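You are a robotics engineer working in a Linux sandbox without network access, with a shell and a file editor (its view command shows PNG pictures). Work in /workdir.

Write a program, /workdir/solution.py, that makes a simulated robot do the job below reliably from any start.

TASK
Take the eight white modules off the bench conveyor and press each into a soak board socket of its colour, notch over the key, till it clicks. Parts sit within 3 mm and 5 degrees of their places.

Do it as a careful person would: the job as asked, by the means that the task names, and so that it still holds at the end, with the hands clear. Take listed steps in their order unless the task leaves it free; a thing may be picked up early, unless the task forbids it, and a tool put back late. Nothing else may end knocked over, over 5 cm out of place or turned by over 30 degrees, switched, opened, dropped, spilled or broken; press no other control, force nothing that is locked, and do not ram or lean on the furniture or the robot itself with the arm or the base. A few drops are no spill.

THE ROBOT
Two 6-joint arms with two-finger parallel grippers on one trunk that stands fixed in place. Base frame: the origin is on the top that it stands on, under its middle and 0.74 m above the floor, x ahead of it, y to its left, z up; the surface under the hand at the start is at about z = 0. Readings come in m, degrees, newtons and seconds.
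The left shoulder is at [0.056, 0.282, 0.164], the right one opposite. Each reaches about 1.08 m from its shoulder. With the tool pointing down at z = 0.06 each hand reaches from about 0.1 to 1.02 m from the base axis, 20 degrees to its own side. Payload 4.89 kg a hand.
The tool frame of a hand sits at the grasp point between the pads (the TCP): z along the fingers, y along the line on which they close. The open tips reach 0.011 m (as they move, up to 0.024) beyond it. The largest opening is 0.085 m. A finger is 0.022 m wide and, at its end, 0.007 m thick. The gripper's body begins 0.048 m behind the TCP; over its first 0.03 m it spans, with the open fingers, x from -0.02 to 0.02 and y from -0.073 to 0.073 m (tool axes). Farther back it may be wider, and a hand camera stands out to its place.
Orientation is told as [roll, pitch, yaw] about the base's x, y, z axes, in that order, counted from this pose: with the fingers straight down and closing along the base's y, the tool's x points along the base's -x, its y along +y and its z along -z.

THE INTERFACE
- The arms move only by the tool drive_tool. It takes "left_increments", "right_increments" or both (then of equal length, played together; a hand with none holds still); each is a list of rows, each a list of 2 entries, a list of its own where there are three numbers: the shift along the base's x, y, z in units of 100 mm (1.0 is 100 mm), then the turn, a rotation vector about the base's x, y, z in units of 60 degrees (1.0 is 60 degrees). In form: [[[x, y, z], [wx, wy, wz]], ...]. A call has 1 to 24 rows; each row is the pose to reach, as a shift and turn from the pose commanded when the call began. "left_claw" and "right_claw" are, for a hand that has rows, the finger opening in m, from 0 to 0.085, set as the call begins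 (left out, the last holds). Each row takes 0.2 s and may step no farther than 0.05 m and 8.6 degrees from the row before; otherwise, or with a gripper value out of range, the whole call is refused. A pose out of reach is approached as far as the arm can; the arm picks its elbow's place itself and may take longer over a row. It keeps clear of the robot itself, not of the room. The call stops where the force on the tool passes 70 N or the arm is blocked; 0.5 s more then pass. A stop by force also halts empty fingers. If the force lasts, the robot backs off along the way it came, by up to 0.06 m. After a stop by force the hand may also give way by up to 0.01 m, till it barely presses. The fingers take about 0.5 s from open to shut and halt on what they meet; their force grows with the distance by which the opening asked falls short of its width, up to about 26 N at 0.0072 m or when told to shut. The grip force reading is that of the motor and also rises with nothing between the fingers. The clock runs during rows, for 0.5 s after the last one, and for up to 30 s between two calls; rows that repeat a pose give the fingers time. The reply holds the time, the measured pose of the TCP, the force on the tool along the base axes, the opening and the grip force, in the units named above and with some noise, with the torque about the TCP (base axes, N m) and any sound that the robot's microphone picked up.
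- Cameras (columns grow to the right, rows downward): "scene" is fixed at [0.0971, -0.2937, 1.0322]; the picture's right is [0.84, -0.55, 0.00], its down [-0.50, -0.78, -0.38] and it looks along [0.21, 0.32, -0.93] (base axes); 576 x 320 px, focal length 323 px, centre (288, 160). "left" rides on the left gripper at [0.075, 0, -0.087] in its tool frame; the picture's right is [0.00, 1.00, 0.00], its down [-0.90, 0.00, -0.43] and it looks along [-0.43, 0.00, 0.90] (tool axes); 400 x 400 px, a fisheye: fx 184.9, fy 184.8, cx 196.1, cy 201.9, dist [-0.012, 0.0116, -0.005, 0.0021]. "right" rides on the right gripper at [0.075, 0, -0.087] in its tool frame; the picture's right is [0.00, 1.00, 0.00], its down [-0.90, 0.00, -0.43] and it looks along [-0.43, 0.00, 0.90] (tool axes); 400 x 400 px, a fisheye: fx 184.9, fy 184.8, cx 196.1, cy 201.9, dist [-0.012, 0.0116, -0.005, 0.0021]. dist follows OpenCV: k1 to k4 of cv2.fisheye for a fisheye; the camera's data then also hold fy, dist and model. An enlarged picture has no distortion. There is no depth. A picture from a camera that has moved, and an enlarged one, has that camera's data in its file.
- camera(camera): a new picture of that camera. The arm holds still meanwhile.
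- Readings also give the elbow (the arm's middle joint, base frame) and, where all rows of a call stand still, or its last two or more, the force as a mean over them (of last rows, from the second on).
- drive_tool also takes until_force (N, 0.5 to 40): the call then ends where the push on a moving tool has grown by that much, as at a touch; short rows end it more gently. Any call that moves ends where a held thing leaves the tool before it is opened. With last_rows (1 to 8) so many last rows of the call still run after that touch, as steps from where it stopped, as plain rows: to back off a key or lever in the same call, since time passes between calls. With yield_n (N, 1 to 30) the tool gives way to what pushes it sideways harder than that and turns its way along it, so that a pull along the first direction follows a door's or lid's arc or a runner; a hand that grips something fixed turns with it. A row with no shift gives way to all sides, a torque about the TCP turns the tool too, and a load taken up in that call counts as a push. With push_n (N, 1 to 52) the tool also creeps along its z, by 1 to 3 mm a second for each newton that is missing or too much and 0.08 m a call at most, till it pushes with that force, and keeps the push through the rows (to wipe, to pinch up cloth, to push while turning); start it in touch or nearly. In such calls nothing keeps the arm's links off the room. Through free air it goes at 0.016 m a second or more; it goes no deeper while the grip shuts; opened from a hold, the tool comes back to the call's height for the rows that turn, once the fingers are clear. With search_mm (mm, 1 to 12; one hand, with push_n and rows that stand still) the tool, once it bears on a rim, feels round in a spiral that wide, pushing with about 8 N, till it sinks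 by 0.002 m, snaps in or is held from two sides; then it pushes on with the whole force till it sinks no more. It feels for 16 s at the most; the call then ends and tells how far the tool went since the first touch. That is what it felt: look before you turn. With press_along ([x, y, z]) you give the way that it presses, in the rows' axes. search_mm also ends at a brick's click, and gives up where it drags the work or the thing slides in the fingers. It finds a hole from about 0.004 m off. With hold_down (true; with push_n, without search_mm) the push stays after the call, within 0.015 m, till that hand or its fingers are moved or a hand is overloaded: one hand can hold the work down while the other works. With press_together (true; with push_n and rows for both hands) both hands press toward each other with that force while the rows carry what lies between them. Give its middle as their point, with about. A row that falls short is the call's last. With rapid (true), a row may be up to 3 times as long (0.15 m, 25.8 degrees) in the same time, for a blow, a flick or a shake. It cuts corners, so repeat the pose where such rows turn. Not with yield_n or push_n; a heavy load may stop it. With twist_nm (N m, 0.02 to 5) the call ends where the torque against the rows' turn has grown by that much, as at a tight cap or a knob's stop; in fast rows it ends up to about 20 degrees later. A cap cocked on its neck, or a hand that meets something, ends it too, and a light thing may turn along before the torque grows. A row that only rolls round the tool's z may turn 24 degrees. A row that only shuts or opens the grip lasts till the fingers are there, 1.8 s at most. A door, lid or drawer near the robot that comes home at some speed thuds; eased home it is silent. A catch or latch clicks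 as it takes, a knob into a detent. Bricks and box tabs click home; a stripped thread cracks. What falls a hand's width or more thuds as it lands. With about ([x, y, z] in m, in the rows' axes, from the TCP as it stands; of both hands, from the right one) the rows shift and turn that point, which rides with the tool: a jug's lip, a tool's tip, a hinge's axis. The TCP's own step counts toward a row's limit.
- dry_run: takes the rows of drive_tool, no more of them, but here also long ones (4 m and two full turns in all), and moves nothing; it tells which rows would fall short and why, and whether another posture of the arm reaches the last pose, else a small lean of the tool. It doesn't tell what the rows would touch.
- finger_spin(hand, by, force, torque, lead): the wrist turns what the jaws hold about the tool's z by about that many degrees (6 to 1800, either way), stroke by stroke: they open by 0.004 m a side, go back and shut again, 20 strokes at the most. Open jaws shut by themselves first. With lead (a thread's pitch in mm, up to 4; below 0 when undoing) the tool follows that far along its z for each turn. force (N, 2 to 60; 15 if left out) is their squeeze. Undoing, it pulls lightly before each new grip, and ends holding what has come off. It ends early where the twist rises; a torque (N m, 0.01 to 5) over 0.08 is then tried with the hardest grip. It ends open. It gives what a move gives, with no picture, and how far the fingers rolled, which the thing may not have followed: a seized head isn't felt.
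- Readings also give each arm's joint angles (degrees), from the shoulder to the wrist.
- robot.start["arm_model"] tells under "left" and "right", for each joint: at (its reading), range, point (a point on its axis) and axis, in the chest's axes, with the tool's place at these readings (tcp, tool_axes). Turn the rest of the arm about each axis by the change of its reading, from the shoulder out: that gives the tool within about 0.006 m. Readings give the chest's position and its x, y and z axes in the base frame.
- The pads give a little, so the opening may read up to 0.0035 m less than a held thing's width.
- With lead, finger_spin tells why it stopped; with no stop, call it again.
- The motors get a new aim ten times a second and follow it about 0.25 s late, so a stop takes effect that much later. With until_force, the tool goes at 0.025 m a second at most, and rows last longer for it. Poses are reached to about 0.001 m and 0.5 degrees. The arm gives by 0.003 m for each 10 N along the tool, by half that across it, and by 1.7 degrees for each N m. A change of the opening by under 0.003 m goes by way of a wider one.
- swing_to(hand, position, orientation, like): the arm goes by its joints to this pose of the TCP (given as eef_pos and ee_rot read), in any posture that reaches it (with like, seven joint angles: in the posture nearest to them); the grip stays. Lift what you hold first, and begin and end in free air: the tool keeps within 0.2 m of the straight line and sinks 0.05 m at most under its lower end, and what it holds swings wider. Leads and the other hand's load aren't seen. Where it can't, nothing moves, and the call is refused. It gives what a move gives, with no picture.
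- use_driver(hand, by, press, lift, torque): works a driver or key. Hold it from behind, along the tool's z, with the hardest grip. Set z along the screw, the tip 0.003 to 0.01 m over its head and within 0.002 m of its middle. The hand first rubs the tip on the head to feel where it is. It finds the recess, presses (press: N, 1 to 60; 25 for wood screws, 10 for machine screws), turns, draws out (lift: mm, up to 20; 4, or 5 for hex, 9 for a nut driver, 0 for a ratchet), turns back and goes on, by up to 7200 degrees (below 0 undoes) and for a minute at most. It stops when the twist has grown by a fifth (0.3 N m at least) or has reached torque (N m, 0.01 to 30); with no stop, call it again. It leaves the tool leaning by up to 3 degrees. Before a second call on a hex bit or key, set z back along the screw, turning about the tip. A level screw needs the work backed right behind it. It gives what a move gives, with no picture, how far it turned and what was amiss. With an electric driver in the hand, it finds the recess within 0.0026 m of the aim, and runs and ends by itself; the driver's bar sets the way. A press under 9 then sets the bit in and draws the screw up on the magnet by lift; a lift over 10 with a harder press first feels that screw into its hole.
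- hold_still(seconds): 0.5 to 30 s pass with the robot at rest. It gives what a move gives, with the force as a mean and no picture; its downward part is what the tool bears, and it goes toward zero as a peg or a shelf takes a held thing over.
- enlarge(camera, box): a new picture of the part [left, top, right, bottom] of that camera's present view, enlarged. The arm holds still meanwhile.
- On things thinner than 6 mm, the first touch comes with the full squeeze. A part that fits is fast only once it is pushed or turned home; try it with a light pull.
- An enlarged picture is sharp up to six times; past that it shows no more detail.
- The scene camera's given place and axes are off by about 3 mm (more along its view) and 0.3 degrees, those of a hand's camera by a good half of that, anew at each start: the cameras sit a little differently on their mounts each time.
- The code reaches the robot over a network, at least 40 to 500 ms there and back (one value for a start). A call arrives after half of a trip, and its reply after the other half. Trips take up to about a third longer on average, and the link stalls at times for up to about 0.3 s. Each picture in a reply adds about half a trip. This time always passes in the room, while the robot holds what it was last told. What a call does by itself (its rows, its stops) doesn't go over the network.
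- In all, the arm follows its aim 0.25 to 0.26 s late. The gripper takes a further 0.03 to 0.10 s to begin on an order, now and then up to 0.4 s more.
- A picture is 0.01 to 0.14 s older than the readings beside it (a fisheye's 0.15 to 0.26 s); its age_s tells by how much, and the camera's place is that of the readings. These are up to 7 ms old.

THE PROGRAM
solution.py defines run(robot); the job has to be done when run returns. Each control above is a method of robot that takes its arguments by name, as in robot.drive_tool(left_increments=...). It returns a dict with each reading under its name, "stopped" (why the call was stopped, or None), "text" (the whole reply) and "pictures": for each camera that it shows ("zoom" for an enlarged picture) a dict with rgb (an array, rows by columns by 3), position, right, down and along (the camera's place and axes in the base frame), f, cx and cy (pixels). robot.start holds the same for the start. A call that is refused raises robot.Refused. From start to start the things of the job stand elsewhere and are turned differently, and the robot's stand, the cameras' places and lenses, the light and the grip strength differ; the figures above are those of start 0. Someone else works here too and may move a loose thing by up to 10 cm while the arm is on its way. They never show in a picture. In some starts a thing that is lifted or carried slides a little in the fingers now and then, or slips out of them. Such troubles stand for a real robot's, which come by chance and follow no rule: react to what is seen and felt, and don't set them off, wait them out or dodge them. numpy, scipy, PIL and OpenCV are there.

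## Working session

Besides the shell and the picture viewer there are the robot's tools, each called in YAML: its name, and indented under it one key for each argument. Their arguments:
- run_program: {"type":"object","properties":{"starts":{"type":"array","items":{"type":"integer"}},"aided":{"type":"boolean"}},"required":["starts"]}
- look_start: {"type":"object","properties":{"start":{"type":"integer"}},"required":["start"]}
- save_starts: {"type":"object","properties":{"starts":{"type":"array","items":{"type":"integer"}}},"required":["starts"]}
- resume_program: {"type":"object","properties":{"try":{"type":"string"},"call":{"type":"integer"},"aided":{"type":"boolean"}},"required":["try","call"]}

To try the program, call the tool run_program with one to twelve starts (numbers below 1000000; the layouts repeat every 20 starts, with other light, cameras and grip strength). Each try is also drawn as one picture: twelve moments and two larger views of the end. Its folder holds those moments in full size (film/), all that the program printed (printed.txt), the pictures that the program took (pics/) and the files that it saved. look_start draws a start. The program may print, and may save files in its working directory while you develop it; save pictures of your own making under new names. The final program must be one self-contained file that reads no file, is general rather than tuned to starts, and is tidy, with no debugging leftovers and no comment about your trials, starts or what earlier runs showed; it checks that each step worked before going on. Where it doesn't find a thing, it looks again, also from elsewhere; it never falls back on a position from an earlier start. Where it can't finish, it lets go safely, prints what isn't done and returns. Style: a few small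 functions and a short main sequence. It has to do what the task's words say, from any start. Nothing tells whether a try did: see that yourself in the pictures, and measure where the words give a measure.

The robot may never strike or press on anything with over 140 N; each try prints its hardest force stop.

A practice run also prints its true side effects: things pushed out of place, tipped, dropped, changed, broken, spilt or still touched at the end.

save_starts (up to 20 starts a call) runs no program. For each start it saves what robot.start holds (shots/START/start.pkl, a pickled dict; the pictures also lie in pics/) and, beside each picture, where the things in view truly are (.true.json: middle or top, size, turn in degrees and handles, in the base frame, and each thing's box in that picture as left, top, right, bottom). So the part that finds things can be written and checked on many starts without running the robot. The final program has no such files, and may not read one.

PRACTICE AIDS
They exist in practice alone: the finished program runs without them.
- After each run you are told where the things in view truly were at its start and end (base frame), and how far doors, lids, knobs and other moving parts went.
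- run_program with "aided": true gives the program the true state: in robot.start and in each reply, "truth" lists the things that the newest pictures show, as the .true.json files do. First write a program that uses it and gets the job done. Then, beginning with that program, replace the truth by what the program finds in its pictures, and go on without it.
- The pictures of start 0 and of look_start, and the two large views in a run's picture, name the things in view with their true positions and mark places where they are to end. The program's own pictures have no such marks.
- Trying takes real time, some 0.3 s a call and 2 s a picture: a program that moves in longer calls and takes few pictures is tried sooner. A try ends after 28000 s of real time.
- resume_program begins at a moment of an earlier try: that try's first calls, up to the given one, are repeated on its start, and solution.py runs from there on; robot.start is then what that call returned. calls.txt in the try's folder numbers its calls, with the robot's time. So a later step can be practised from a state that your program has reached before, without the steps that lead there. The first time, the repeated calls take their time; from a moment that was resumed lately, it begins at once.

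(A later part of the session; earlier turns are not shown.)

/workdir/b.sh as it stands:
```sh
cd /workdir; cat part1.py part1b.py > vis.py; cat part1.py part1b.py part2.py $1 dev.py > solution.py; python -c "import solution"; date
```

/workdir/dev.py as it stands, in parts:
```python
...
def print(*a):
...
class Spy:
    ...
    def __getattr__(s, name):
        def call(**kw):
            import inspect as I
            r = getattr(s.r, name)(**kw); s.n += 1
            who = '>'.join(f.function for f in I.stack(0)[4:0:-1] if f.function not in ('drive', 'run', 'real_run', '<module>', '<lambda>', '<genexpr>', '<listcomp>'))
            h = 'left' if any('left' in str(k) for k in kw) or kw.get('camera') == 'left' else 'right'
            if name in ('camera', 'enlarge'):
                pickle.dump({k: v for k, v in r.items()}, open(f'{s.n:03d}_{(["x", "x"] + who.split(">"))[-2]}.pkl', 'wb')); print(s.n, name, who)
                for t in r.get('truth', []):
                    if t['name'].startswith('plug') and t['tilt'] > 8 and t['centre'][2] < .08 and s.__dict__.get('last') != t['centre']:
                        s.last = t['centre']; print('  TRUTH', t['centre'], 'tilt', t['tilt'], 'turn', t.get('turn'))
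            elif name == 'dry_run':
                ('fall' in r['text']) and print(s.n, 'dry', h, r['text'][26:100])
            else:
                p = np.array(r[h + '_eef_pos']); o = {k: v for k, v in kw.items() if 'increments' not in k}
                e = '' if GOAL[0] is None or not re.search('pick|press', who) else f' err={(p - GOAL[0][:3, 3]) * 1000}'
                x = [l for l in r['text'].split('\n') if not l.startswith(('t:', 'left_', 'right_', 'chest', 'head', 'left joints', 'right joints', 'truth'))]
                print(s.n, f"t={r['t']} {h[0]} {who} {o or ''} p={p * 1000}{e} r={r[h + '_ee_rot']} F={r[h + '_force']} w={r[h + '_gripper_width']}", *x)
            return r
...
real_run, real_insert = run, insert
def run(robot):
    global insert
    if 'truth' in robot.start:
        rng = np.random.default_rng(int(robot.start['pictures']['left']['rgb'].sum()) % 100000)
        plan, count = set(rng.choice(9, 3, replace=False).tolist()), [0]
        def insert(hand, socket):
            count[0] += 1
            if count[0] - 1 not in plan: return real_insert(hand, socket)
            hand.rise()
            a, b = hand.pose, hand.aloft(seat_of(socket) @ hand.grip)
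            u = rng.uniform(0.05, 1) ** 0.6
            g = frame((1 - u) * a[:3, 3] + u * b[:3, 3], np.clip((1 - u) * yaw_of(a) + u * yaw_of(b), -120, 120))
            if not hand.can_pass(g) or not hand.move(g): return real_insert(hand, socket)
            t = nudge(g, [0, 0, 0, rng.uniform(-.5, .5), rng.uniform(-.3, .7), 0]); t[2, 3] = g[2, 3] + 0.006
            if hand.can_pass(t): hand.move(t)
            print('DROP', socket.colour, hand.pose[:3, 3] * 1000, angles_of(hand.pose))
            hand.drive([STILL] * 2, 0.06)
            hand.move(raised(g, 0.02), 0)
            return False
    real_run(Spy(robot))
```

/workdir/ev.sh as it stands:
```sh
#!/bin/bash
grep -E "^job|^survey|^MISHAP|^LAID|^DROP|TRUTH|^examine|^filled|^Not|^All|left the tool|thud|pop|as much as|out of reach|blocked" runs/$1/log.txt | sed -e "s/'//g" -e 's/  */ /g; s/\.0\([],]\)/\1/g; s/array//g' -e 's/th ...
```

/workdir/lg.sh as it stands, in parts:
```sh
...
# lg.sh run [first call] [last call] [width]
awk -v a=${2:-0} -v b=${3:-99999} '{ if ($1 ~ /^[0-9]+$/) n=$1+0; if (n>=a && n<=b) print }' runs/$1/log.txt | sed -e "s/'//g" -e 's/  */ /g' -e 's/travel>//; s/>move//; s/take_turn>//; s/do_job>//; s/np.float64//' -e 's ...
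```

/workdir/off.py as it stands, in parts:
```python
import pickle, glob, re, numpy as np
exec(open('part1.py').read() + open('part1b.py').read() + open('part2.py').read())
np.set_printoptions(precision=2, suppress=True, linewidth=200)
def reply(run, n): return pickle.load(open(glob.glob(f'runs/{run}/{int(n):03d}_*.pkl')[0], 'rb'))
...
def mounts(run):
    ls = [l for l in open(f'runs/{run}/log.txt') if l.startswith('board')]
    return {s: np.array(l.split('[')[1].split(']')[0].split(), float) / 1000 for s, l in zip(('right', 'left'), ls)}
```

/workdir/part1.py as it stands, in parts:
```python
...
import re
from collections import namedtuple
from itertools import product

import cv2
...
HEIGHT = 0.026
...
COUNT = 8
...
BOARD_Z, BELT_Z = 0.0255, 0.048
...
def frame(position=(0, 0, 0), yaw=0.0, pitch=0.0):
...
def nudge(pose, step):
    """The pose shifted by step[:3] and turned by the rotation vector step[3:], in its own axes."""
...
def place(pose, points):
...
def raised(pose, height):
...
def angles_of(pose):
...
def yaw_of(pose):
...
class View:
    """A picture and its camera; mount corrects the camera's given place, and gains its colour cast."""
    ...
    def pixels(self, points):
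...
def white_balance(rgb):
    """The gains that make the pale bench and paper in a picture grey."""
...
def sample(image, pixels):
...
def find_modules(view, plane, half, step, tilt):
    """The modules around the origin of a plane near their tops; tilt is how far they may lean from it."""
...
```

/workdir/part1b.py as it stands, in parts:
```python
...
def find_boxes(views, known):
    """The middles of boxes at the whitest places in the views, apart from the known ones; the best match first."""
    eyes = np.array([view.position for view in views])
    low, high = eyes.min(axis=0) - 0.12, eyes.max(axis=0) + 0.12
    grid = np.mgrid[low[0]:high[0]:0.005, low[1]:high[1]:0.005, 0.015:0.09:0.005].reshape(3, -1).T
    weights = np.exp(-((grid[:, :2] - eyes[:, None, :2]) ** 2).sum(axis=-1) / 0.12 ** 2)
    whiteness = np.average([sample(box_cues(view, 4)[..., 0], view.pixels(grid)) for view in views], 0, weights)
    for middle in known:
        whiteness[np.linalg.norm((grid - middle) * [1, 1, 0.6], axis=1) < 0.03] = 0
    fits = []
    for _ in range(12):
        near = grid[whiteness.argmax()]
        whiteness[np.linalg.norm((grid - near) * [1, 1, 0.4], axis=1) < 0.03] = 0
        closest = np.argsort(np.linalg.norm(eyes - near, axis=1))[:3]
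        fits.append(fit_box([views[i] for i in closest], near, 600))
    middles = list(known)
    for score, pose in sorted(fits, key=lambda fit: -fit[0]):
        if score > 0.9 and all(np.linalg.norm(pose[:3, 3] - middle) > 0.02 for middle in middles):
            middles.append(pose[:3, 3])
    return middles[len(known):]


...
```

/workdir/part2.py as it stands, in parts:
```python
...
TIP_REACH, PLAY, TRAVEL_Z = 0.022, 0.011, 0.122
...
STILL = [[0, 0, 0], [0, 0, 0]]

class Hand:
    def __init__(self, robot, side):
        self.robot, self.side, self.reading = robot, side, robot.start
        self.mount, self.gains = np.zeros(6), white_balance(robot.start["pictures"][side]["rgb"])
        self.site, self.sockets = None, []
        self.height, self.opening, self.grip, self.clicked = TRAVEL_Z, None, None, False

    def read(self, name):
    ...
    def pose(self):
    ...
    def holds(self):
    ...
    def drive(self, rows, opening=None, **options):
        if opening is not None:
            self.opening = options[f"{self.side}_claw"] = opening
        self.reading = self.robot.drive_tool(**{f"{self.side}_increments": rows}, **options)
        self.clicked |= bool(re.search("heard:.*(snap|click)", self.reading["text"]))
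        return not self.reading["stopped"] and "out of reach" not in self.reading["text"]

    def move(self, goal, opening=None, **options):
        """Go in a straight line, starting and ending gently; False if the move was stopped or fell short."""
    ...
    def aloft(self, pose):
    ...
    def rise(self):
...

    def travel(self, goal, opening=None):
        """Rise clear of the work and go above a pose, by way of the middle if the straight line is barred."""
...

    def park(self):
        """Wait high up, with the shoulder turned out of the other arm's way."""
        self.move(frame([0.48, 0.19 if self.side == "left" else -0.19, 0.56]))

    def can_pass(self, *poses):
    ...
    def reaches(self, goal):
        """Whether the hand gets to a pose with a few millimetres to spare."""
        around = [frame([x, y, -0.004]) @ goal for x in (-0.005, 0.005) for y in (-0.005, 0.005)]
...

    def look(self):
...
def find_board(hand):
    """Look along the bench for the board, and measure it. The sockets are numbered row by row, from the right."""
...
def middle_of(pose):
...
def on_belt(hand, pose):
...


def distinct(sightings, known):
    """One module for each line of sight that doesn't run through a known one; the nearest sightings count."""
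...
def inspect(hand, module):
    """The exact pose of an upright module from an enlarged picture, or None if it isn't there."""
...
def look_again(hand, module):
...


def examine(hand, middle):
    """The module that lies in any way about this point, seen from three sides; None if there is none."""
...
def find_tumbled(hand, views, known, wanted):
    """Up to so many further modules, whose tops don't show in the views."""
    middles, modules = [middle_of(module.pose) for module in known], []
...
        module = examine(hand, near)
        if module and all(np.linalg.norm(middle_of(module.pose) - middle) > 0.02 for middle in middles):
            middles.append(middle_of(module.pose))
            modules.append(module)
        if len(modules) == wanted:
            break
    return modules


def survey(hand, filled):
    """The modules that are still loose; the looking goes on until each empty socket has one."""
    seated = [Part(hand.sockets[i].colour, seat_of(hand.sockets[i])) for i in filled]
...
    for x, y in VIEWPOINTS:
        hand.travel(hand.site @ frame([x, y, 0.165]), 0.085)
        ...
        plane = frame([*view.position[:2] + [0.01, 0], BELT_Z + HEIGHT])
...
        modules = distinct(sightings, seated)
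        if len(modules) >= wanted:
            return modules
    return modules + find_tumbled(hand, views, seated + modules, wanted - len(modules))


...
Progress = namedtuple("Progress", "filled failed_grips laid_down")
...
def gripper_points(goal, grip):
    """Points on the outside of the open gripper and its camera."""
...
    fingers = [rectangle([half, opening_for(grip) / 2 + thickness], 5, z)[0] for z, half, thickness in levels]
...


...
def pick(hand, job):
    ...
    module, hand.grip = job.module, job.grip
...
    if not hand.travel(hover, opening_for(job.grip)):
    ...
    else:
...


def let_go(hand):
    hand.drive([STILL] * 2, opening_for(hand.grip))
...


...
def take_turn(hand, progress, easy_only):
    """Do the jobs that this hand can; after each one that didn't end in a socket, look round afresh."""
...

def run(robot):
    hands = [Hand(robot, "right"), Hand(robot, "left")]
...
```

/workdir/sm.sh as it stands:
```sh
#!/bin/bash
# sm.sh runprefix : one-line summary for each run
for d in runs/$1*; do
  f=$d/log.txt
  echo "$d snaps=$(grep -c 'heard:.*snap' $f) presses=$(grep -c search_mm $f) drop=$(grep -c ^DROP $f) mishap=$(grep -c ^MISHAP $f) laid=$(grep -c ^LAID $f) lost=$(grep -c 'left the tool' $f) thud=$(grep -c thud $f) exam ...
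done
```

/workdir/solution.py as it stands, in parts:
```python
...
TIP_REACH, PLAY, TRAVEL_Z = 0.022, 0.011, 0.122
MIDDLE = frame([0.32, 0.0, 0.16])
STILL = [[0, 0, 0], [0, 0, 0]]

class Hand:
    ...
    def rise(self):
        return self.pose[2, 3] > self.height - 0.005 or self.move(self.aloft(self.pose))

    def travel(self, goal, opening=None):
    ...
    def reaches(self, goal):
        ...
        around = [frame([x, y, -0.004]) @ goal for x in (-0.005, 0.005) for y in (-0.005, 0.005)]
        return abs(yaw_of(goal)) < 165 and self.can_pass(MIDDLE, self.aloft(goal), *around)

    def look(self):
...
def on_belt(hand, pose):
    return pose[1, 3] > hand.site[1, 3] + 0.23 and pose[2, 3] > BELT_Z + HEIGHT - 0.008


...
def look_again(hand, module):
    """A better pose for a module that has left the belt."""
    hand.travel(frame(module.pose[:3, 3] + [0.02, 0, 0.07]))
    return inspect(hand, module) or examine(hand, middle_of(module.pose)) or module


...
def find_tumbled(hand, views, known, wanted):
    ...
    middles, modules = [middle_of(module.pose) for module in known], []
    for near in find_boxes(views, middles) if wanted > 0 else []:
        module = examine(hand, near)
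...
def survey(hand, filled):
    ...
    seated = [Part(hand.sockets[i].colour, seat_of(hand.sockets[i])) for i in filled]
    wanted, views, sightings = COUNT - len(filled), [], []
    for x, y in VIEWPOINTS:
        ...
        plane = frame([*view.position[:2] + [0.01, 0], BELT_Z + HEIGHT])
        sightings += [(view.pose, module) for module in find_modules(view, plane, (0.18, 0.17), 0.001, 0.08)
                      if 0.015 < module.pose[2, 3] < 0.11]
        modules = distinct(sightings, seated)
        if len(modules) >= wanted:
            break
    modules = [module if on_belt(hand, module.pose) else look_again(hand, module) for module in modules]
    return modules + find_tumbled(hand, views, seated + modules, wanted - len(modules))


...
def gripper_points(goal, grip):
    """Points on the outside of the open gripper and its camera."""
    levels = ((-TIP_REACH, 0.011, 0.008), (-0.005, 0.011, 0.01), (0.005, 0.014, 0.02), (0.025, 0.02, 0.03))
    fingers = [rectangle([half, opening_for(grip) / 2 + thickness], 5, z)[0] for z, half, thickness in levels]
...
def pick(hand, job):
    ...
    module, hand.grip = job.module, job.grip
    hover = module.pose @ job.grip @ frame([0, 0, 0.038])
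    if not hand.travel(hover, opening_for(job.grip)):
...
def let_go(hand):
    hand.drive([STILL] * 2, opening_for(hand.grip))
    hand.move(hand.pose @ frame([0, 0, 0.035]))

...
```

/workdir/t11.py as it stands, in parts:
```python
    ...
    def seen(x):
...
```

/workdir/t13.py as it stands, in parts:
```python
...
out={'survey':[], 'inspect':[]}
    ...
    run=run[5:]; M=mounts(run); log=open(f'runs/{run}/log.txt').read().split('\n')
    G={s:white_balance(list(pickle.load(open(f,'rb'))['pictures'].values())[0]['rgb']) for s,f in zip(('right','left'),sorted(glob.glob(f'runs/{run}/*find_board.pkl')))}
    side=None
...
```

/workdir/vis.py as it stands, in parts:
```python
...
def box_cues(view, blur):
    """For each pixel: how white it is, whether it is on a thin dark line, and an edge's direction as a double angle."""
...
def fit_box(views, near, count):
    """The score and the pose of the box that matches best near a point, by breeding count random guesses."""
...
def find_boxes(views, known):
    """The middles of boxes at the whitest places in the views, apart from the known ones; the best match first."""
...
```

View /workdir/v/a.png

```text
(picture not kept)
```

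```bash
cd /workdir && python - <<'EOF'
def sub(f, a, b):
    s = open(f).read(); assert s.count(a) == 1, (f, a, s.count(a)); open(f, 'w').write(s.replace(a, b))
P = 'part2.py'
sub(P, "levels = ((-TIP_REACH, 0.011, 0.008), (-0.005, 0.011, 0.01), (0.005, 0.014, 0.02), (0.025, 0.02, 0.03))",
       "levels = ((-TIP_REACH, 0.011, 0.007), (-0.016, 0.011, 0.013), (0.005, 0.014, 0.016), (0.025, 0.02, 0.03))")
sub(P, '''        return self.pose[2, 3] > self.height - 0.005 or self.move(self.aloft(self.pose))
''', '''        high = self.pose[2, 3] > self.height - 0.005
        return high or self.move(self.aloft(self.pose)) or self.move(self.aloft(MIDDLE))
''')
sub(P, '''        return abs(yaw_of(goal)) < 165 and self.can_pass(MIDDLE, self.aloft(goal), *around)
''', '''        return abs(yaw_of(goal)) < 165 and self.can_pass(MIDDLE, self.aloft(goal @ HOVER), *around)
''')
sub(P, "MIDDLE = frame([0.32, 0.0, 0.16])\n", "MIDDLE, HOVER = frame([0.32, 0.0, 0.16]), frame([0, 0, 0.038])\n")
sub(P, "hover = module.pose @ job.grip @ frame([0, 0, 0.038])", "hover = module.pose @ job.grip @ HOVER")
sub(P, "    hand.move(hand.pose @ frame([0, 0, 0.035]))", "    hand.move(hand.pose @ HOVER)")
sub(P, '''    return pose[1, 3] > hand.site[1, 3] + 0.23 and pose[2, 3] > BELT_Z + HEIGHT - 0.008
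''', '''    x, y, z = place(np.linalg.inv(hand.site), pose[:3, 3])
    return abs(x) < 0.09 and y > 0.23 and z > BELT_Z + HEIGHT - 0.008
''')
sub(P, '''    """A better pose for a module that has left the belt."""
    hand.travel(frame(module.pose[:3, 3] + [0.02, 0, 0.07]))
    return inspect(hand, module) or examine(hand, middle_of(module.pose)) or module
''', '''    """A better pose for a module that seems to have left the belt, or None if it isn't there."""
    above = frame(module.pose[:3, 3] + [0.03, 0, 0.07])
    return (hand.reaches(above) and hand.travel(above) and inspect(hand, module)) or examine(hand, middle_of(module.pose))
''')
sub(P, '''        sightings += [(view.pose, module) for module in find_modules(view, plane, (0.18, 0.17), 0.001, 0.08)
                      if 0.015 < module.pose[2, 3] < 0.11]
        modules = distinct(sightings, seated)
        if len(modules) >= wanted:
            break
    modules = [module if on_belt(hand, module.pose) else look_again(hand, module) for module in modules]
    return modules + find_tumbled(hand, views, seated + modules, wanted - len(modules))
''', '''        for module in find_modules(view, plane, (0.18, 0.17), 0.001, 0.08):
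            if on_belt(hand, module.pose):
                sightings.append((view.pose, module))
            elif module.pose[2, 3] > 0.01 and distinct([(view.pose, module)], seated + modules):
                if module := look_again(hand, module):
                    sightings.append((raised(module.pose, 0.1), module))
        modules = distinct(sightings, seated)
        if len(modules) >= wanted:
            return modules
    return modules + find_tumbled(hand, views, seated + modules, wanted - len(modules))
''')
sub(P, "    wanted, views, sightings = COUNT - len(filled), [], []", "    wanted, views, sightings, modules = COUNT - len(filled), [], [], []")
sub(P, "for near in find_boxes(views, middles) if wanted > 0 else []:", "for near in find_boxes(views, middles):")
sub(P, "    return abs(x) < 0.09 and y > 0.23 and z > BELT_Z + HEIGHT - 0.008", "    return abs(x) < 0.09 and y > 0.23 and abs(z - BELT_Z - HEIGHT) < 0.012")
EOF
grep -n "examine" runs/013_start17/log.txt | grep "^[0-9]*:examine" | wc -l
cat > t15.py <<'EOF'
# scores of find_boxes candidates in the wide views, against the truth
from off import *
import sys
def boxes(views, known):
    eyes = np.array([view.position for view in views])
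    low, high = eyes.min(axis=0) - 0.12, eyes.max(axis=0) + 0.12
    grid = np.mgrid[low[0]:high[0]:0.005, low[1]:high[1]:0.005, 0.015:0.09:0.005].reshape(3, -1).T
    weights = np.exp(-((grid[:, :2] - eyes[:, None, :2]) ** 2).sum(axis=-1) / 0.12 ** 2)
    whiteness = np.average([sample(box_cues(view, 4)[..., 0], view.pixels(grid)) for view in views], 0, weights)
    for middle in known:
        whiteness[np.linalg.norm((grid - middle) * [1, 1, 0.6], axis=1) < 0.03] = 0
    fits = []
    for _ in range(12):
        near = grid[whiteness.argmax()]
        whiteness[np.linalg.norm((grid - near) * [1, 1, 0.4], axis=1) < 0.03] = 0
        closest = np.argsort(np.linalg.norm(eyes - near, axis=1))[:3]
        fits.append(fit_box([views[i] for i in closest], near, 600))
    return fits
def job(a):
    run, calls, side = a
    R=[reply(run,n) for n in calls]
    fb=sorted(glob.glob(f'runs/{run}/*find_board.pkl'))[side=='left']
    G=white_balance(list(pickle.load(open(fb,'rb'))['pictures'].values())[0]['rgb'])
    V=[View(r['pictures'][side],mounts(run)[side],G) for r in R]
    T={tuple(t['centre']):t['tilt'] for r in R for t in r['truth'] if t['name'].startswith('plug')}
    known=[np.array(c) for c,t in T.items() if t<35]; tum=[np.array(c) for c,t in T.items() if t>=35]
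    F=boxes(V,known); out=[]
    for c in tum: out.append(((c*1000).round().tolist(), round(max([s for s,p in F if np.linalg.norm(p[:3,3]-c)<0.02]+[0]),2)))
    gh=sorted([round(s,2) for s,p in F if all(np.linalg.norm(p[:3,3]-c)>0.02 for c in known+tum)])[::-1][:4]
    return f'{run} {side} {calls[0]} true {out} ghosts {gh}'
jobs=[]
for run in sorted(glob.glob('runs/013_*')):
    run=run[5:]; cur=[]; k=0
    for l in open(f'runs/{run}/log.txt'):
        w=l.split()
        if len(w)>3 and w[1].startswith('t='): side={'l':'left','r':'right'}[w[2]]
        if len(w)==3 and w[1]=='camera' and 'survey' in w[2]: cur.append(int(w[0]))
        if l.startswith('survey'):
            if len(cur)==11 and k<5: jobs.append((run,cur,side)); k+=1
            cur=[]
from multiprocessing import Pool
with Pool(4) as p:
    for o in p.imap(job,jobs): print(o.replace('np.float64',''))
EOF
nproc; time OMP_NUM_THREADS=1 python t15.py
```

```text
85
2
013_start15 left 90 true [([257.0, -114.0, 19.0], (1.29))] ghosts [(0.92), (0.92), (0.92), (0.9)]
013_start15 left 153 true [([74.0, -190.0, 17.0], 0), ([257.0, -114.0, 19.0], (1.31))] ghosts [(0.96), (0.93), (0.93), (0.93)]
013_start15 left 299 true [([74.0, -190.0, 17.0], 0), ([285.0, -439.0, 44.0], (1.3)), ([257.0, -114.0, 19.0], (1.26))] ghosts [(1.08), (1.01), (0.98), (0.93)]
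013_start15 right 450 true [([74.0, -190.0, 17.0], 0), ([285.0, -439.0, 44.0], (1.14)), ([257.0, -114.0, 19.0], (1.22))] ghosts [(1.0), (0.98), (0.94), (0.94)]
013_start15 right 603 true [([74.0, -190.0, 17.0], 0), ([285.0, -439.0, 44.0], (1.16)), ([294.0, 59.0, 65.0], (1.44))] ghosts [(1.02), (0.97), (0.97), (0.96)]
013_start16 left 166 true [([321.0, -206.0, 49.0], (1.4))] ghosts [(0.94), (0.87), (0.81), (0.79)]
013_start16 left 229 true [([321.0, -206.0, 49.0], (1.4))] ghosts [(0.9), (0.89), (0.86), (0.83)]
013_start16 right 344 true [([321.0, -206.0, 49.0], (1.42))] ghosts [(1.01), (0.97), (0.93), (0.91)]
013_start16 right 434 true [([285.0, 61.0, 65.0], (1.5))] ghosts [(0.95), (0.92), (0.91), (0.88)]
013_start17 left 144 true [([413.0, -262.0, 13.0], (1.28))] ghosts [(0.95), (0.94), (0.94), (0.91)]
013_start17 right 252 true [([413.0, -262.0, 13.0], 0)] ghosts [(1.04), (0.99), (0.98), (0.92)]
013_start17 right 346 true [([413.0, -262.0, 13.0], 0)] ghosts [(1.03), (0.95), (0.92), (0.91)]
013_start17 right 454 true [([413.0, -262.0, 13.0], 0)] ghosts [(0.96), (0.95), (0.95), (0.94)]
013_start17 right 575 true [([413.0, -262.0, 13.0], 0)] ghosts [(0.97), (0.96), (0.95), (0.92)]
013_start18 right 220 true [([312.0, -182.0, 49.0], (1.45))] ghosts [(1.03), (1.02), (0.98), (0.97)]
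013_start18 right 321 true [([285.0, 158.0, 74.0], (1.38))] ghosts [(1.38), (1.34), (1.06), (1.05)]
013_start19 left 192 true [([285.0, -41.0, 65.0], (1.42))] ghosts [(0.94), (0.89), (0.87), (0.85)]
013_start19 right 269 true [([285.0, -41.0, 65.0], (1.43))] ghosts [(0.96), (0.95), (0.94), (0.94)]
013_start19 right 332 true [([285.0, -41.0, 65.0], (1.41))] ghosts [(0.94), (0.92), (0.92), (0.91)]
013_start2 left 169 true [([150.0, -315.0, 13.0], (1.29))] ghosts [(0.99), (0.97), (0.97), (0.93)]
013_start2 right 314 true [([150.0, -315.0, 13.0], 0)] ghosts [(0.96), (0.95), (0.94), (0.9)]
013_start2 right 478 true [([150.0, -315.0, 13.0], 0)] ghosts [(0.98), (0.96), (0.93), (0.9)]
013_start2 left 615 true [([150.0, -315.0, 13.0], (1.26))] ghosts [(1.01), (0.97), (0.97), (0.94)]
013_start2 right 718 true [([150.0, -315.0, 13.0], 0)] ghosts [(0.99), (0.97), (0.93), (0.91)]
real	1m1.634s
user	2m0.491s
sys	0m0.879s
```

```bash
cd /workdir && sed -e 's/range(12)/range(36)/; s/- 0.12, eyes.max(axis=0) + 0.12/- 0.14, eyes.max(axis=0) + 0.14/' -e 's/round(max(\[s for s,p in F if np.linalg.norm(p\[:3,3\]-c)<0.02\]+\[0\]),2)/[(k,round(s,2)) for k,(s,p) in enumerate(F) if np.linalg.norm(p[:3,3]-c)<0.02][:2]/' -e "s/if len(cur)==11 and k<5/if len(cur)==11 and k<4 and run[-2:] in ('17','t2','15')/" -e 's/Pool(4)/Pool(2)/' t15.py > t16.py; time OMP_NUM_THREADS=1 python t16.py
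```

```text
013_start15 left 90 true [([257.0, -114.0, 19.0], [(0, (1.29))])] ghosts [(0.99), (0.94), (0.93), (0.93)]
013_start15 left 153 true [([74.0, -190.0, 17.0], []), ([257.0, -114.0, 19.0], [(0, (1.31))])] ghosts [(1.0), (0.96), (0.94), (0.94)]
013_start15 left 299 true [([74.0, -190.0, 17.0], []), ([285.0, -439.0, 44.0], [(1, (1.3)), (2, (1.21))]), ([257.0, -114.0, 19.0], [(0, (1.26))])] ghosts [(1.08), (1.01), (1.0), (0.99)]
013_start15 right 450 true [([74.0, -190.0, 17.0], []), ([285.0, -439.0, 44.0], [(1, (1.14))]), ([257.0, -114.0, 19.0], [(0, (1.22))])] ghosts [(1.0), (0.99), (0.98), (0.98)]
013_start17 left 144 true [([413.0, -262.0, 13.0], [(1, (1.28)), (14, (1.17))])] ghosts [(1.05), (0.98), (0.96), (0.95)]
013_start17 right 252 true [([413.0, -262.0, 13.0], [(19, (1.28))])] ghosts [(1.04), (1.04), (1.03), (1.0)]
013_start17 right 346 true [([413.0, -262.0, 13.0], [(17, (1.27))])] ghosts [(1.04), (1.03), (1.03), (1.01)]
013_start17 right 454 true [([413.0, -262.0, 13.0], [(19, (1.29)), (26, (1.29))])] ghosts [(1.03), (1.03), (1.0), (0.98)]
013_start2 left 169 true [([150.0, -315.0, 13.0], [(1, (1.29))])] ghosts [(1.03), (0.99), (0.99), (0.97)]
013_start2 right 314 true [([150.0, -315.0, 13.0], [(26, (1.26))])] ghosts [(1.02), (1.02), (1.02), (1.0)]
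013_start2 right 478 true [([150.0, -315.0, 13.0], [])] ghosts [(1.06), (1.03), (1.02), (0.99)]
013_start2 left 615 true [([150.0, -315.0, 13.0], [(0, (1.26))])] ghosts [(1.01), (0.99), (0.99), (0.98)]
real	1m22.357s
user	2m41.545s
sys	0m0.523s
```

```bash
cd /workdir && python - <<'EOF'
def sub(f, a, b):
    s = open(f).read(); assert s.count(a) == 1, (f, a, s.count(a)); open(f, 'w').write(s.replace(a, b))
sub('part1b.py', "for _ in range(12):\n        near", "for _ in range(30):\n        near")
sub('part1b.py', "eyes.min(axis=0) - 0.12, eyes.max(axis=0) + 0.12", "eyes.min(axis=0) - 0.14, eyes.max(axis=0) + 0.14")
sub('part1b.py', "if score > 0.9 and", "if score > 1.05 and")
P = 'part2.py'
sub(P, '''        self.reading = self.robot.drive_tool(**{f"{self.side}_increments": rows}, **options)
''', '''        try:
            self.reading = self.robot.drive_tool(**{f"{self.side}_increments": rows}, **options)
        except self.robot.Refused:
            return False
''')
s = open(P).read()
s = s[:s.index('def run(robot):')] + '''def report(sockets, filled):
    empty = [socket.colour for i, socket in enumerate(sockets) if i not in filled]
    if not sockets:
        print("Not done: the soak board wasn't found, so no module was moved.")
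    elif empty:
        print(f"Not done: {len(empty)} of the sockets got no module ({', '.join(empty)}).")
    else:
        print("All eight modules are seated.")


def run(robot):
    right, left = Hand(robot, "right"), Hand(robot, "left")
    progress = Progress(filled=set(), failed_grips=[], laid_down=[])
    for hand in (right, left):
        hand.move(raised(hand.pose, 0.1))
        hand.move(hand.parking)
    for hand in (right, left):
        with hand.at_work():
            find_board(hand)
            print('board', hand.mount * 1000, hand.sockets[0].pose[:3, 3] * 1000, yaw_of(hand.sockets[0].pose))
    for turn, hand in enumerate([left, right] * 3):
        if hand.sockets and len(progress.filled) < COUNT:
            with hand.at_work():
                take_turn(hand, progress, easy_only=turn == 0)
    report(left.sockets or right.sockets, progress.filled)
'''
open(P, 'w').write(s)
sub(P, '''    def park(self):
        """Wait high up, with the shoulder turned out of the other arm's way."""
        self.move(frame([0.48, 0.19 if self.side == "left" else -0.19, 0.56]))
''', '''    @contextmanager
    def at_work(self):
        """Come down to the bench, and afterward wait high up, with the shoulder out of the other arm's way."""
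        self.move(MIDDLE)
        yield
        self.travel(MIDDLE)
        self.move(self.parking)
''')
sub(P, '''        self.site, self.sockets = None, []
''', '''        self.parking = frame([0.48, 0.19 if side == "left" else -0.19, 0.56])
        self.site, self.sockets = None, []
''')
sub('part1.py', "from collections import namedtuple\n", "from collections import namedtuple\nfrom contextlib import contextmanager\n")
sub('dev.py', '''            t = nudge(g, [0, 0, 0, rng.uniform(-.5, .5), rng.uniform(-.3, .7), 0]); t[2, 3] = g[2, 3] + 0.006
            if hand.can_pass(t): hand.move(t)
            print('DROP', socket.colour, hand.pose[:3, 3] * 1000, angles_of(hand.pose))
            hand.drive([STILL] * 2, 0.06)
            hand.move(raised(g, 0.02), 0)
''', '''            d = (b - g)[:3, 3]; n = np.linalg.norm(d); d = d / n * min(n, 0.12)
            print('DROP', socket.colour, hand.pose[:3, 3] * 1000, angles_of(hand.pose), round(n * 1000))
            hand.drive([[(d * 10 * k).tolist(), [0, 0, 0]] for k in (0.4, 0.75, 1)], 0.036)
            hand.drive([STILL] * 2, 0)
            if hand.holds(): return real_insert(hand, socket)
''')
sub('dev.py', "s.__dict__.get('last') != t['centre']:\n                        s.last = t['centre']; print", "t['centre'] not in s.__dict__.setdefault('seen', []):\n                        s.seen.append(t['centre']); print")
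sub('dev.py', "rng.choice(9, 3, replace=False)", "rng.choice(10, 4, replace=False)")
sub('dev.py', "            r = getattr(s.r, name)(**kw); s.n += 1\n", "            try: r = getattr(s.r, name)(**kw); s.n += 1\n            except s.Refused as e: print('REFUSED', name, e); raise\n")
EOF
sed -i 's/|^Not|^All/|^Not|^All|REFUSED/; s/| cut -c1/| grep -v "survey>travel.*out of reach" | cut -c1/' ev.sh; bash b.sh
```

```text
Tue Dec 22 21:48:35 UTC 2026
```

run_program:
  starts: [17,13,7,9,10,4]
  aided: true

```text
start 17: the program ran to its end; ended at 755 s after 615 calls; force stops 0; side effects: none; picture: runs/014_start17/film.png
truly, at the start (base frame, m): plug-in module middle [0.339, 0.308, 0.062], turned 7.0 degrees; plug-in module middle [0.223, 0.345, 0.063], turned -88.0 degrees; plug-in module middle [0.228, -0.017, 0.063], turned 21.0 degrees; plug-in module middle [0.308, -0.031, 0.061], turned 156.0 degrees; plug-in module middle [0.274, 0.32, 0.061], turned 88.0 degrees; plug-in module middle [0.343, 0.066, 0.063], turned 1.0 degrees; plug-in module middle [0.264, 0.18, 0.061], turned 84.0 degrees; plug-in module middle [0.264, 0.106, 0.061], turned -125.0 degrees; leaflet middle [0.558, -0.265, 0.133], turned -99.0 degrees
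truly, at the end (base frame, m): plug-in module middle [0.249, -0.337, 0.039], turned -90.0 degrees; plug-in module middle [0.249, -0.411, 0.039], turned -90.0 degrees; plug-in module middle [0.321, -0.337, 0.039], turned -90.0 degrees; plug-in module middle [0.249, -0.263, 0.039], turned -90.0 degrees; plug-in module middle [0.249, -0.189, 0.039], turned -90.0 degrees; plug-in module middle [0.321, -0.411, 0.039], turned -90.0 degrees; plug-in module middle [0.321, -0.189, 0.039], turned -90.0 degrees; plug-in module middle [0.321, -0.263, 0.039], turned -90.0 degrees

start 13: the program ran to its end; ended at 824 s after 618 calls; force stops 0; side effects: none; picture: runs/014_start13/film.png
truly, at the start (base frame, m): plug-in module middle [0.337, 0.173, 0.062], turned -8.0 degrees; plug-in module middle [0.257, 0.266, 0.061], turned 106.0 degrees; plug-in module middle [0.253, 0.085, 0.061], turned -101.0 degrees; plug-in module middle [0.355, 0.387, 0.063], turned 64.0 degrees; plug-in module middle [0.334, 0.061, 0.062], turned 38.0 degrees; plug-in module middle [0.278, 0.378, 0.061], turned -144.0 degrees; plug-in module middle [0.33, 0.282, 0.062], turned -47.0 degrees; plug-in module middle [0.25, 0.18, 0.061], turned -105.0 degrees; leaflet middle [0.525, -0.072, 0.133], turned -91.0 degrees
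truly, at the end (base frame, m): plug-in module middle [0.249, -0.237, 0.039], turned -90.0 degrees; plug-in module middle [0.321, -0.163, 0.039], turned -90.0 degrees; plug-in module middle [0.321, -0.237, 0.04], turned -90.0 degrees; plug-in module middle [0.321, -0.311, 0.039], turned -90.0 degrees; plug-in module middle [0.249, -0.089, 0.039], turned -90.0 degrees; plug-in module middle [0.249, -0.163, 0.039], turned -90.0 degrees; plug-in module middle [0.321, -0.089, 0.039], turned -90.0 degrees; plug-in module middle [0.249, -0.311, 0.039], turned -90.0 degrees
solution.py:862: UserWarning: Gimbal lock detected. Setting third angle to zero since it is not possible to uniquely determine all angles.
  take_turn(hand, progress, easy_only=turn == 0)

start 7: the program ran to its end; ended at 856 s after 575 calls; force stops 0; side effects: none; picture: runs/014_start7/film.png
truly, at the start (base frame, m): plug-in module middle [0.311, 0.176, 0.061], turned 179.0 degrees; plug-in module middle [0.248, 0.464, 0.061], turned -159.0 degrees; plug-in module middle [0.251, 0.067, 0.061], turned 127.0 degrees; plug-in module middle [0.314, 0.323, 0.061], turned -61.0 degrees; plug-in module middle [0.32, 0.109, 0.061], turned -95.0 degrees; plug-in module middle [0.217, 0.387, 0.063], turned -29.0 degrees; plug-in module middle [0.293, 0.229, 0.061], turned -175.0 degrees; plug-in module middle [0.243, 0.165, 0.061], turned -96.0 degrees; leaflet middle [0.523, -0.141, 0.133], turned -73.0 degrees
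truly, at the end (base frame, m): plug-in module middle [0.321, -0.089, 0.039], turned -90.0 degrees; plug-in module middle [0.321, -0.163, 0.039], turned -90.0 degrees; plug-in module middle [0.321, -0.237, 0.039], turned -90.0 degrees; plug-in module middle [0.321, -0.311, 0.039], turned -90.0 degrees; plug-in module middle [0.249, -0.089, 0.039], turned -90.0 degrees; plug-in module middle [0.249, -0.163, 0.039], turned -90.0 degrees; plug-in module middle [0.249, -0.237, 0.039], turned -90.0 degrees; plug-in module middle [0.249, -0.311, 0.039], turned -90.0 degrees

start 9: the program ran to its end; ended at 460 s after 382 calls; force stops 0; side effects: none; picture: runs/014_start9/film.png
truly, at the start (base frame, m): plug-in module middle [0.291, 0.126, 0.061], turned -180.0 degrees; plug-in module middle [0.242, 0.19, 0.061], turned 80.0 degrees; plug-in module middle [0.253, 0.299, 0.061], turned -120.0 degrees; plug-in module middle [0.33, 0.284, 0.061], turned -90.0 degrees; plug-in module middle [0.295, 0.03, 0.061], turned -129.0 degrees; plug-in module middle [0.269, 0.395, 0.061], turned 21.0 degrees; plug-in module middle [0.337, 0.224, 0.062], turned -1.0 degrees; plug-in module middle [0.348, 0.379, 0.063], turned -128.0 degrees; leaflet middle [0.56, -0.141, 0.133], turned -75.0 degrees
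truly, at the end (base frame, m): plug-in module middle [0.249, -0.287, 0.039], turned -90.0 degrees; plug-in module middle [0.249, -0.361, 0.039], turned -90.0 degrees; plug-in module middle [0.249, -0.139, 0.039], turned -90.0 degrees; plug-in module middle [0.321, -0.361, 0.039], turned -90.0 degrees; plug-in module middle [0.321, -0.287, 0.039], turned -90.0 degrees; plug-in module middle [0.249, -0.213, 0.039], turned -90.0 degrees; plug-in module middle [0.321, -0.139, 0.039], turned -90.0 degrees; plug-in module middle [0.321, -0.213, 0.039], turned -90.0 degrees

start 10: the program ran to its end; ended at 828 s after 617 calls; force stops 0; side effects: none; picture: runs/014_start10/film.png
truly, at the start (base frame, m): plug-in module middle [0.352, 0.212, 0.063], turned 148.0 degrees; plug-in module middle [0.275, 0.211, 0.061], turned -138.0 degrees; plug-in module middle [0.234, 0.115, 0.062], turned -142.0 degrees; plug-in module middle [0.329, 0.485, 0.062], turned 20.0 degrees; plug-in module middle [0.304, 0.125, 0.061], turned -98.0 degrees; plug-in module middle [0.25, 0.29, 0.061], turned -19.0 degrees; plug-in module middle [0.278, 0.365, 0.061], turned 16.0 degrees; plug-in module middle [0.237, 0.474, 0.061], turned -95.0 degrees; leaflet middle [0.533, 0.05, 0.133], turned -85.0 degrees
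truly, at the end (base frame, m): plug-in module middle [0.249, -0.187, 0.039], turned -90.0 degrees; plug-in module middle [0.249, -0.261, 0.039], turned -90.0 degrees; plug-in module middle [0.321, -0.187, 0.039], turned -90.0 degrees; plug-in module middle [0.249, -0.113, 0.039], turned -90.0 degrees; plug-in module middle [0.249, -0.039, 0.039], turned -90.0 degrees; plug-in module middle [0.321, -0.261, 0.039], turned -90.0 degrees; plug-in module middle [0.321, -0.039, 0.039], turned -90.0 degrees; plug-in module middle [0.321, -0.113, 0.039], turned -90.0 degrees
solution.py:862: UserWarning: Gimbal lock detected. Setting third angle to zero since it is not possible to uniquely determine all angles.
  take_turn(hand, progress, easy_only=turn == 0)

start 4: the program ran to its end; ended at 618 s after 513 calls; force stops 0; side effects: none; picture: runs/014_start4/film.png
truly, at the start (base frame, m): plug-in module middle [0.324, 0.27, 0.061], turned 118.0 degrees; plug-in module middle [0.247, 0.237, 0.061], turned 84.0 degrees; plug-in module middle [0.249, 0.072, 0.061], turned -106.0 degrees; plug-in module middle [0.237, 0.328, 0.062], turned -36.0 degrees; plug-in module middle [0.319, 0.063, 0.061], turned -139.0 degrees; plug-in module middle [0.294, 0.423, 0.061], turned 12.0 degrees; plug-in module middle [0.345, 0.145, 0.063], turned -176.0 degrees; plug-in module middle [0.244, 0.153, 0.061], turned -92.0 degrees; leaflet middle [0.523, -0.09, 0.133], turned -94.0 degrees
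truly, at the end (base frame, m): plug-in module middle [0.321, -0.089, 0.039], turned -90.0 degrees; plug-in module middle [0.321, -0.163, 0.039], turned -90.0 degrees; plug-in module middle [0.321, -0.237, 0.039], turned -90.0 degrees; plug-in module middle [0.249, -0.163, 0.039], turned -90.0 degrees; plug-in module middle [0.249, -0.089, 0.039], turned -90.0 degrees; plug-in module middle [0.321, -0.311, 0.039], turned -90.0 degrees; plug-in module middle [0.249, -0.237, 0.039], turned -90.0 degrees; plug-in module middle [0.249, -0.311, 0.039], turned -90.0 degrees
```

```bash
cd /workdir; ./sm.sh 014; for s in 17 13 7 9 10 4; do echo == $s; ./ev.sh 014_start$s 170 | grep -v "^job [a-z]* [0-9]\|^survey\|^MISHAP\|^examine" ; done
```

```text
runs/014_start10 snaps=8 presses=8 drop=3 mishap=6 laid=1 lost=2 thud=0 examine=6 reach=10 UF=1 blocked=0
runs/014_start13 snaps=8 presses=8 drop=4 mishap=4 laid=3 lost=0 thud=0 examine=7 reach=3 UF=2 blocked=1
runs/014_start17 snaps=8 presses=8 drop=4 mishap=5 laid=4 lost=0 thud=0 examine=4 reach=1 UF=4 blocked=0
runs/014_start4 snaps=8 presses=8 drop=4 mishap=4 laid=3 lost=0 thud=0 examine=2 reach=1 UF=3 blocked=0
runs/014_start7 snaps=8 presses=8 drop=4 mishap=5 laid=4 lost=0 thud=0 examine=3 reach=1 UF=3 blocked=1
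runs/014_start9 snaps=8 presses=8 drop=4 mishap=4 laid=0 lost=0 thud=0 examine=0 reach=0 UF=0 blocked=0
== 17
DROP purple [ 287.3 -218.5 123.7] [ -0.1 -0.1 -49.4] 123
DROP orange [ 324.7 -345.5 123. ] [ -0.1 -0.2 -77.2] 66
DROP blue [ 254.7 -227.7 123.3] [ 0.2 0.1 77.9] 183
 TRUTH [0.285, -0.255, 0.047] tilt 63 turn None
DROP green [ 251.2 -214.6 124.1] [ -0.1 0.1 -49.3] 121
 TRUTH [0.284, -0.255, 0.047] tilt 64 turn None
job green None [ 0. 0. 90.]
LAID
job blue None [ 0. -30. 90.]
LAID
job purple None [ 0. 0. -90.]
LAID
job blue None [0. 0. 0.]
LAID
All eight modules are seated.
== 13
DROP blue [283.5 94.1 123.1] [ 0.1 0.2 -8.6] 260
DROP blue [ 319. -142.4 122.7] [ 0.2 -0.2 81.7] 21
DROP blue [ 322.7 -159.2 122.1] [ 0.2 -0.1 88.2] 4
 TRUTH [0.324, -0.201, 0.061] tilt 119 turn None
DROP orange [262.5 62.3 137.6] [ 0.1 0.1 -112.6] 226
 TRUTH [0.266, 0.042, 0.074] tilt 74 turn None
job None None [-0. 90. 0.]
LAID
job purple None [ 0. 0. -90.]
LAID
job orange None [ 0. 60. -90.]
LAID
All eight modules are seated.
== 7
DROP purple [265.8 16.7 122. ] [ 0. -0.2 89.7] 109
 TRUTH [0.248, -0.011, 0.019] tilt 85 turn None
job purple None [-0. 60. 90.]
LAID
DROP purple [270.8 58.6 123.4] [-0.1 -0.1 37.9] 149
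 TRUTH [0.267, 0.054, 0.067] tilt 27 turn None
DROP purple [257.6 16.1 122.6] [ 0.1 0. 50.8] 105
job purple None [ 0. 0. 90.]
LAID
DROP purple [263.8 5.2 123.2] [ -0.2 0.1 -90.2] 95
 TRUTH [0.265, -0.006, 0.026] tilt 90 turn None
job purple None [ 0. 60. 180.]
LAID
job blue None [ 0. 15. 90.]
LAID
All eight modules are seated.
== 9
DROP purple [ 319. -242.7 124.2] [-0.1 -0.2 84.4] 44
DROP green [ 255.5 -225.6 126. ] [ 0.3 -0.1 76.4] 63
DROP orange [ 322.2 -331.7 125.3] [ 0.1 0. -89.9] 31
DROP orange [ 338.6 -354.9 124.3] [ -0.3 -0.1 -63.6] 17
All eight modules are seated.
== 10
DROP green [307.1 37.9 121.7] [-0. 0.2 21.2] 232
 TRUTH [0.255, 0.035, 0.028] tilt 97 turn None
165 t=218.4 l do_job>insert>move p=[275.8 207.3 123.7] r=[-0.1, -0.5, 43] F=[0.2, -0.7, -0.5] w=0.0002 stopped in row 2 (left hand): the held thing left the tool; the com
DROP blue [ 252.1 -192.7 122.2] [ 0.2 -0.2 85.4] 67
418 t=546.4 r do_job>pick>move {until_force: 6} p=[236.2 471.7 114.6] err=[-0.73 -3.37 31.83] r=[0.3, -1.2, 85.4] F=[-1, -0.4, 0.5] w=0.0462 right hand out of reach, appr
421 t=550.2 r do_job>pick>move {until_force: 6} p=[236.3 474.2 95.4] err=[-0.63 -0.87 12.63] r=[0.4, -0.9, 85.4] F=[-0.3, -1.2, -1.1] w=0.0462 right hand out of reach, ap
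423 t=552.5 r do_job>let_go>move p=[234.9 472. 113. ] r=[0.4, -1.1, 85.4] F=[-0.4, -0.1, 0.5] w=0.0462 right hand out of reach, approached as far as the arm can: row 2 (r
424 t=553.5 r travel>rise>move p=[235.4 470.2 124.4] r=[0.2, -1.5, 85.4] F=[-0.3, -0.2, -0.3] w=0.0462 right hand out of reach, approached as far as the arm can: row 1 (r
DROP blue [277.6 183.4 127.9] [-0.2 -0.1 88.1] 305
job None None [-0. 90. 0.]
LAID
587 t=775.6 r travel>rise>move p=[281.3 201.5 121.9] r=[0.6, -0.2, -88.8] F=[-0.3, -1.1, 0.5] w=0.0001 stopped in row 2 (right hand): the held thing left the tool; the co
All eight modules are seated.
== 4
DROP purple [ 311. -197.4 123.4] [-0.2 0.3 88. ] 41
DROP purple [ 316. -228.1 123.7] [ 0.4 0. -89.4] 10
 TRUTH [0.319, -0.235, 0.048] tilt 20 turn None
DROP orange [312.9 -86. 122.3] [ -0.1 0. -58.5] 224
 TRUTH [0.285, -0.111, 0.047] tilt 60 turn None
job orange None [-0. 60. 90.]
LAID
DROP orange [297.6 -8.5 125.7] [ 0.1 0. 35.3] 303
job purple None [ 0. -15. 90.]
LAID
job orange None [ 0. 30. 90.]
LAID
All eight modules are seated.
```

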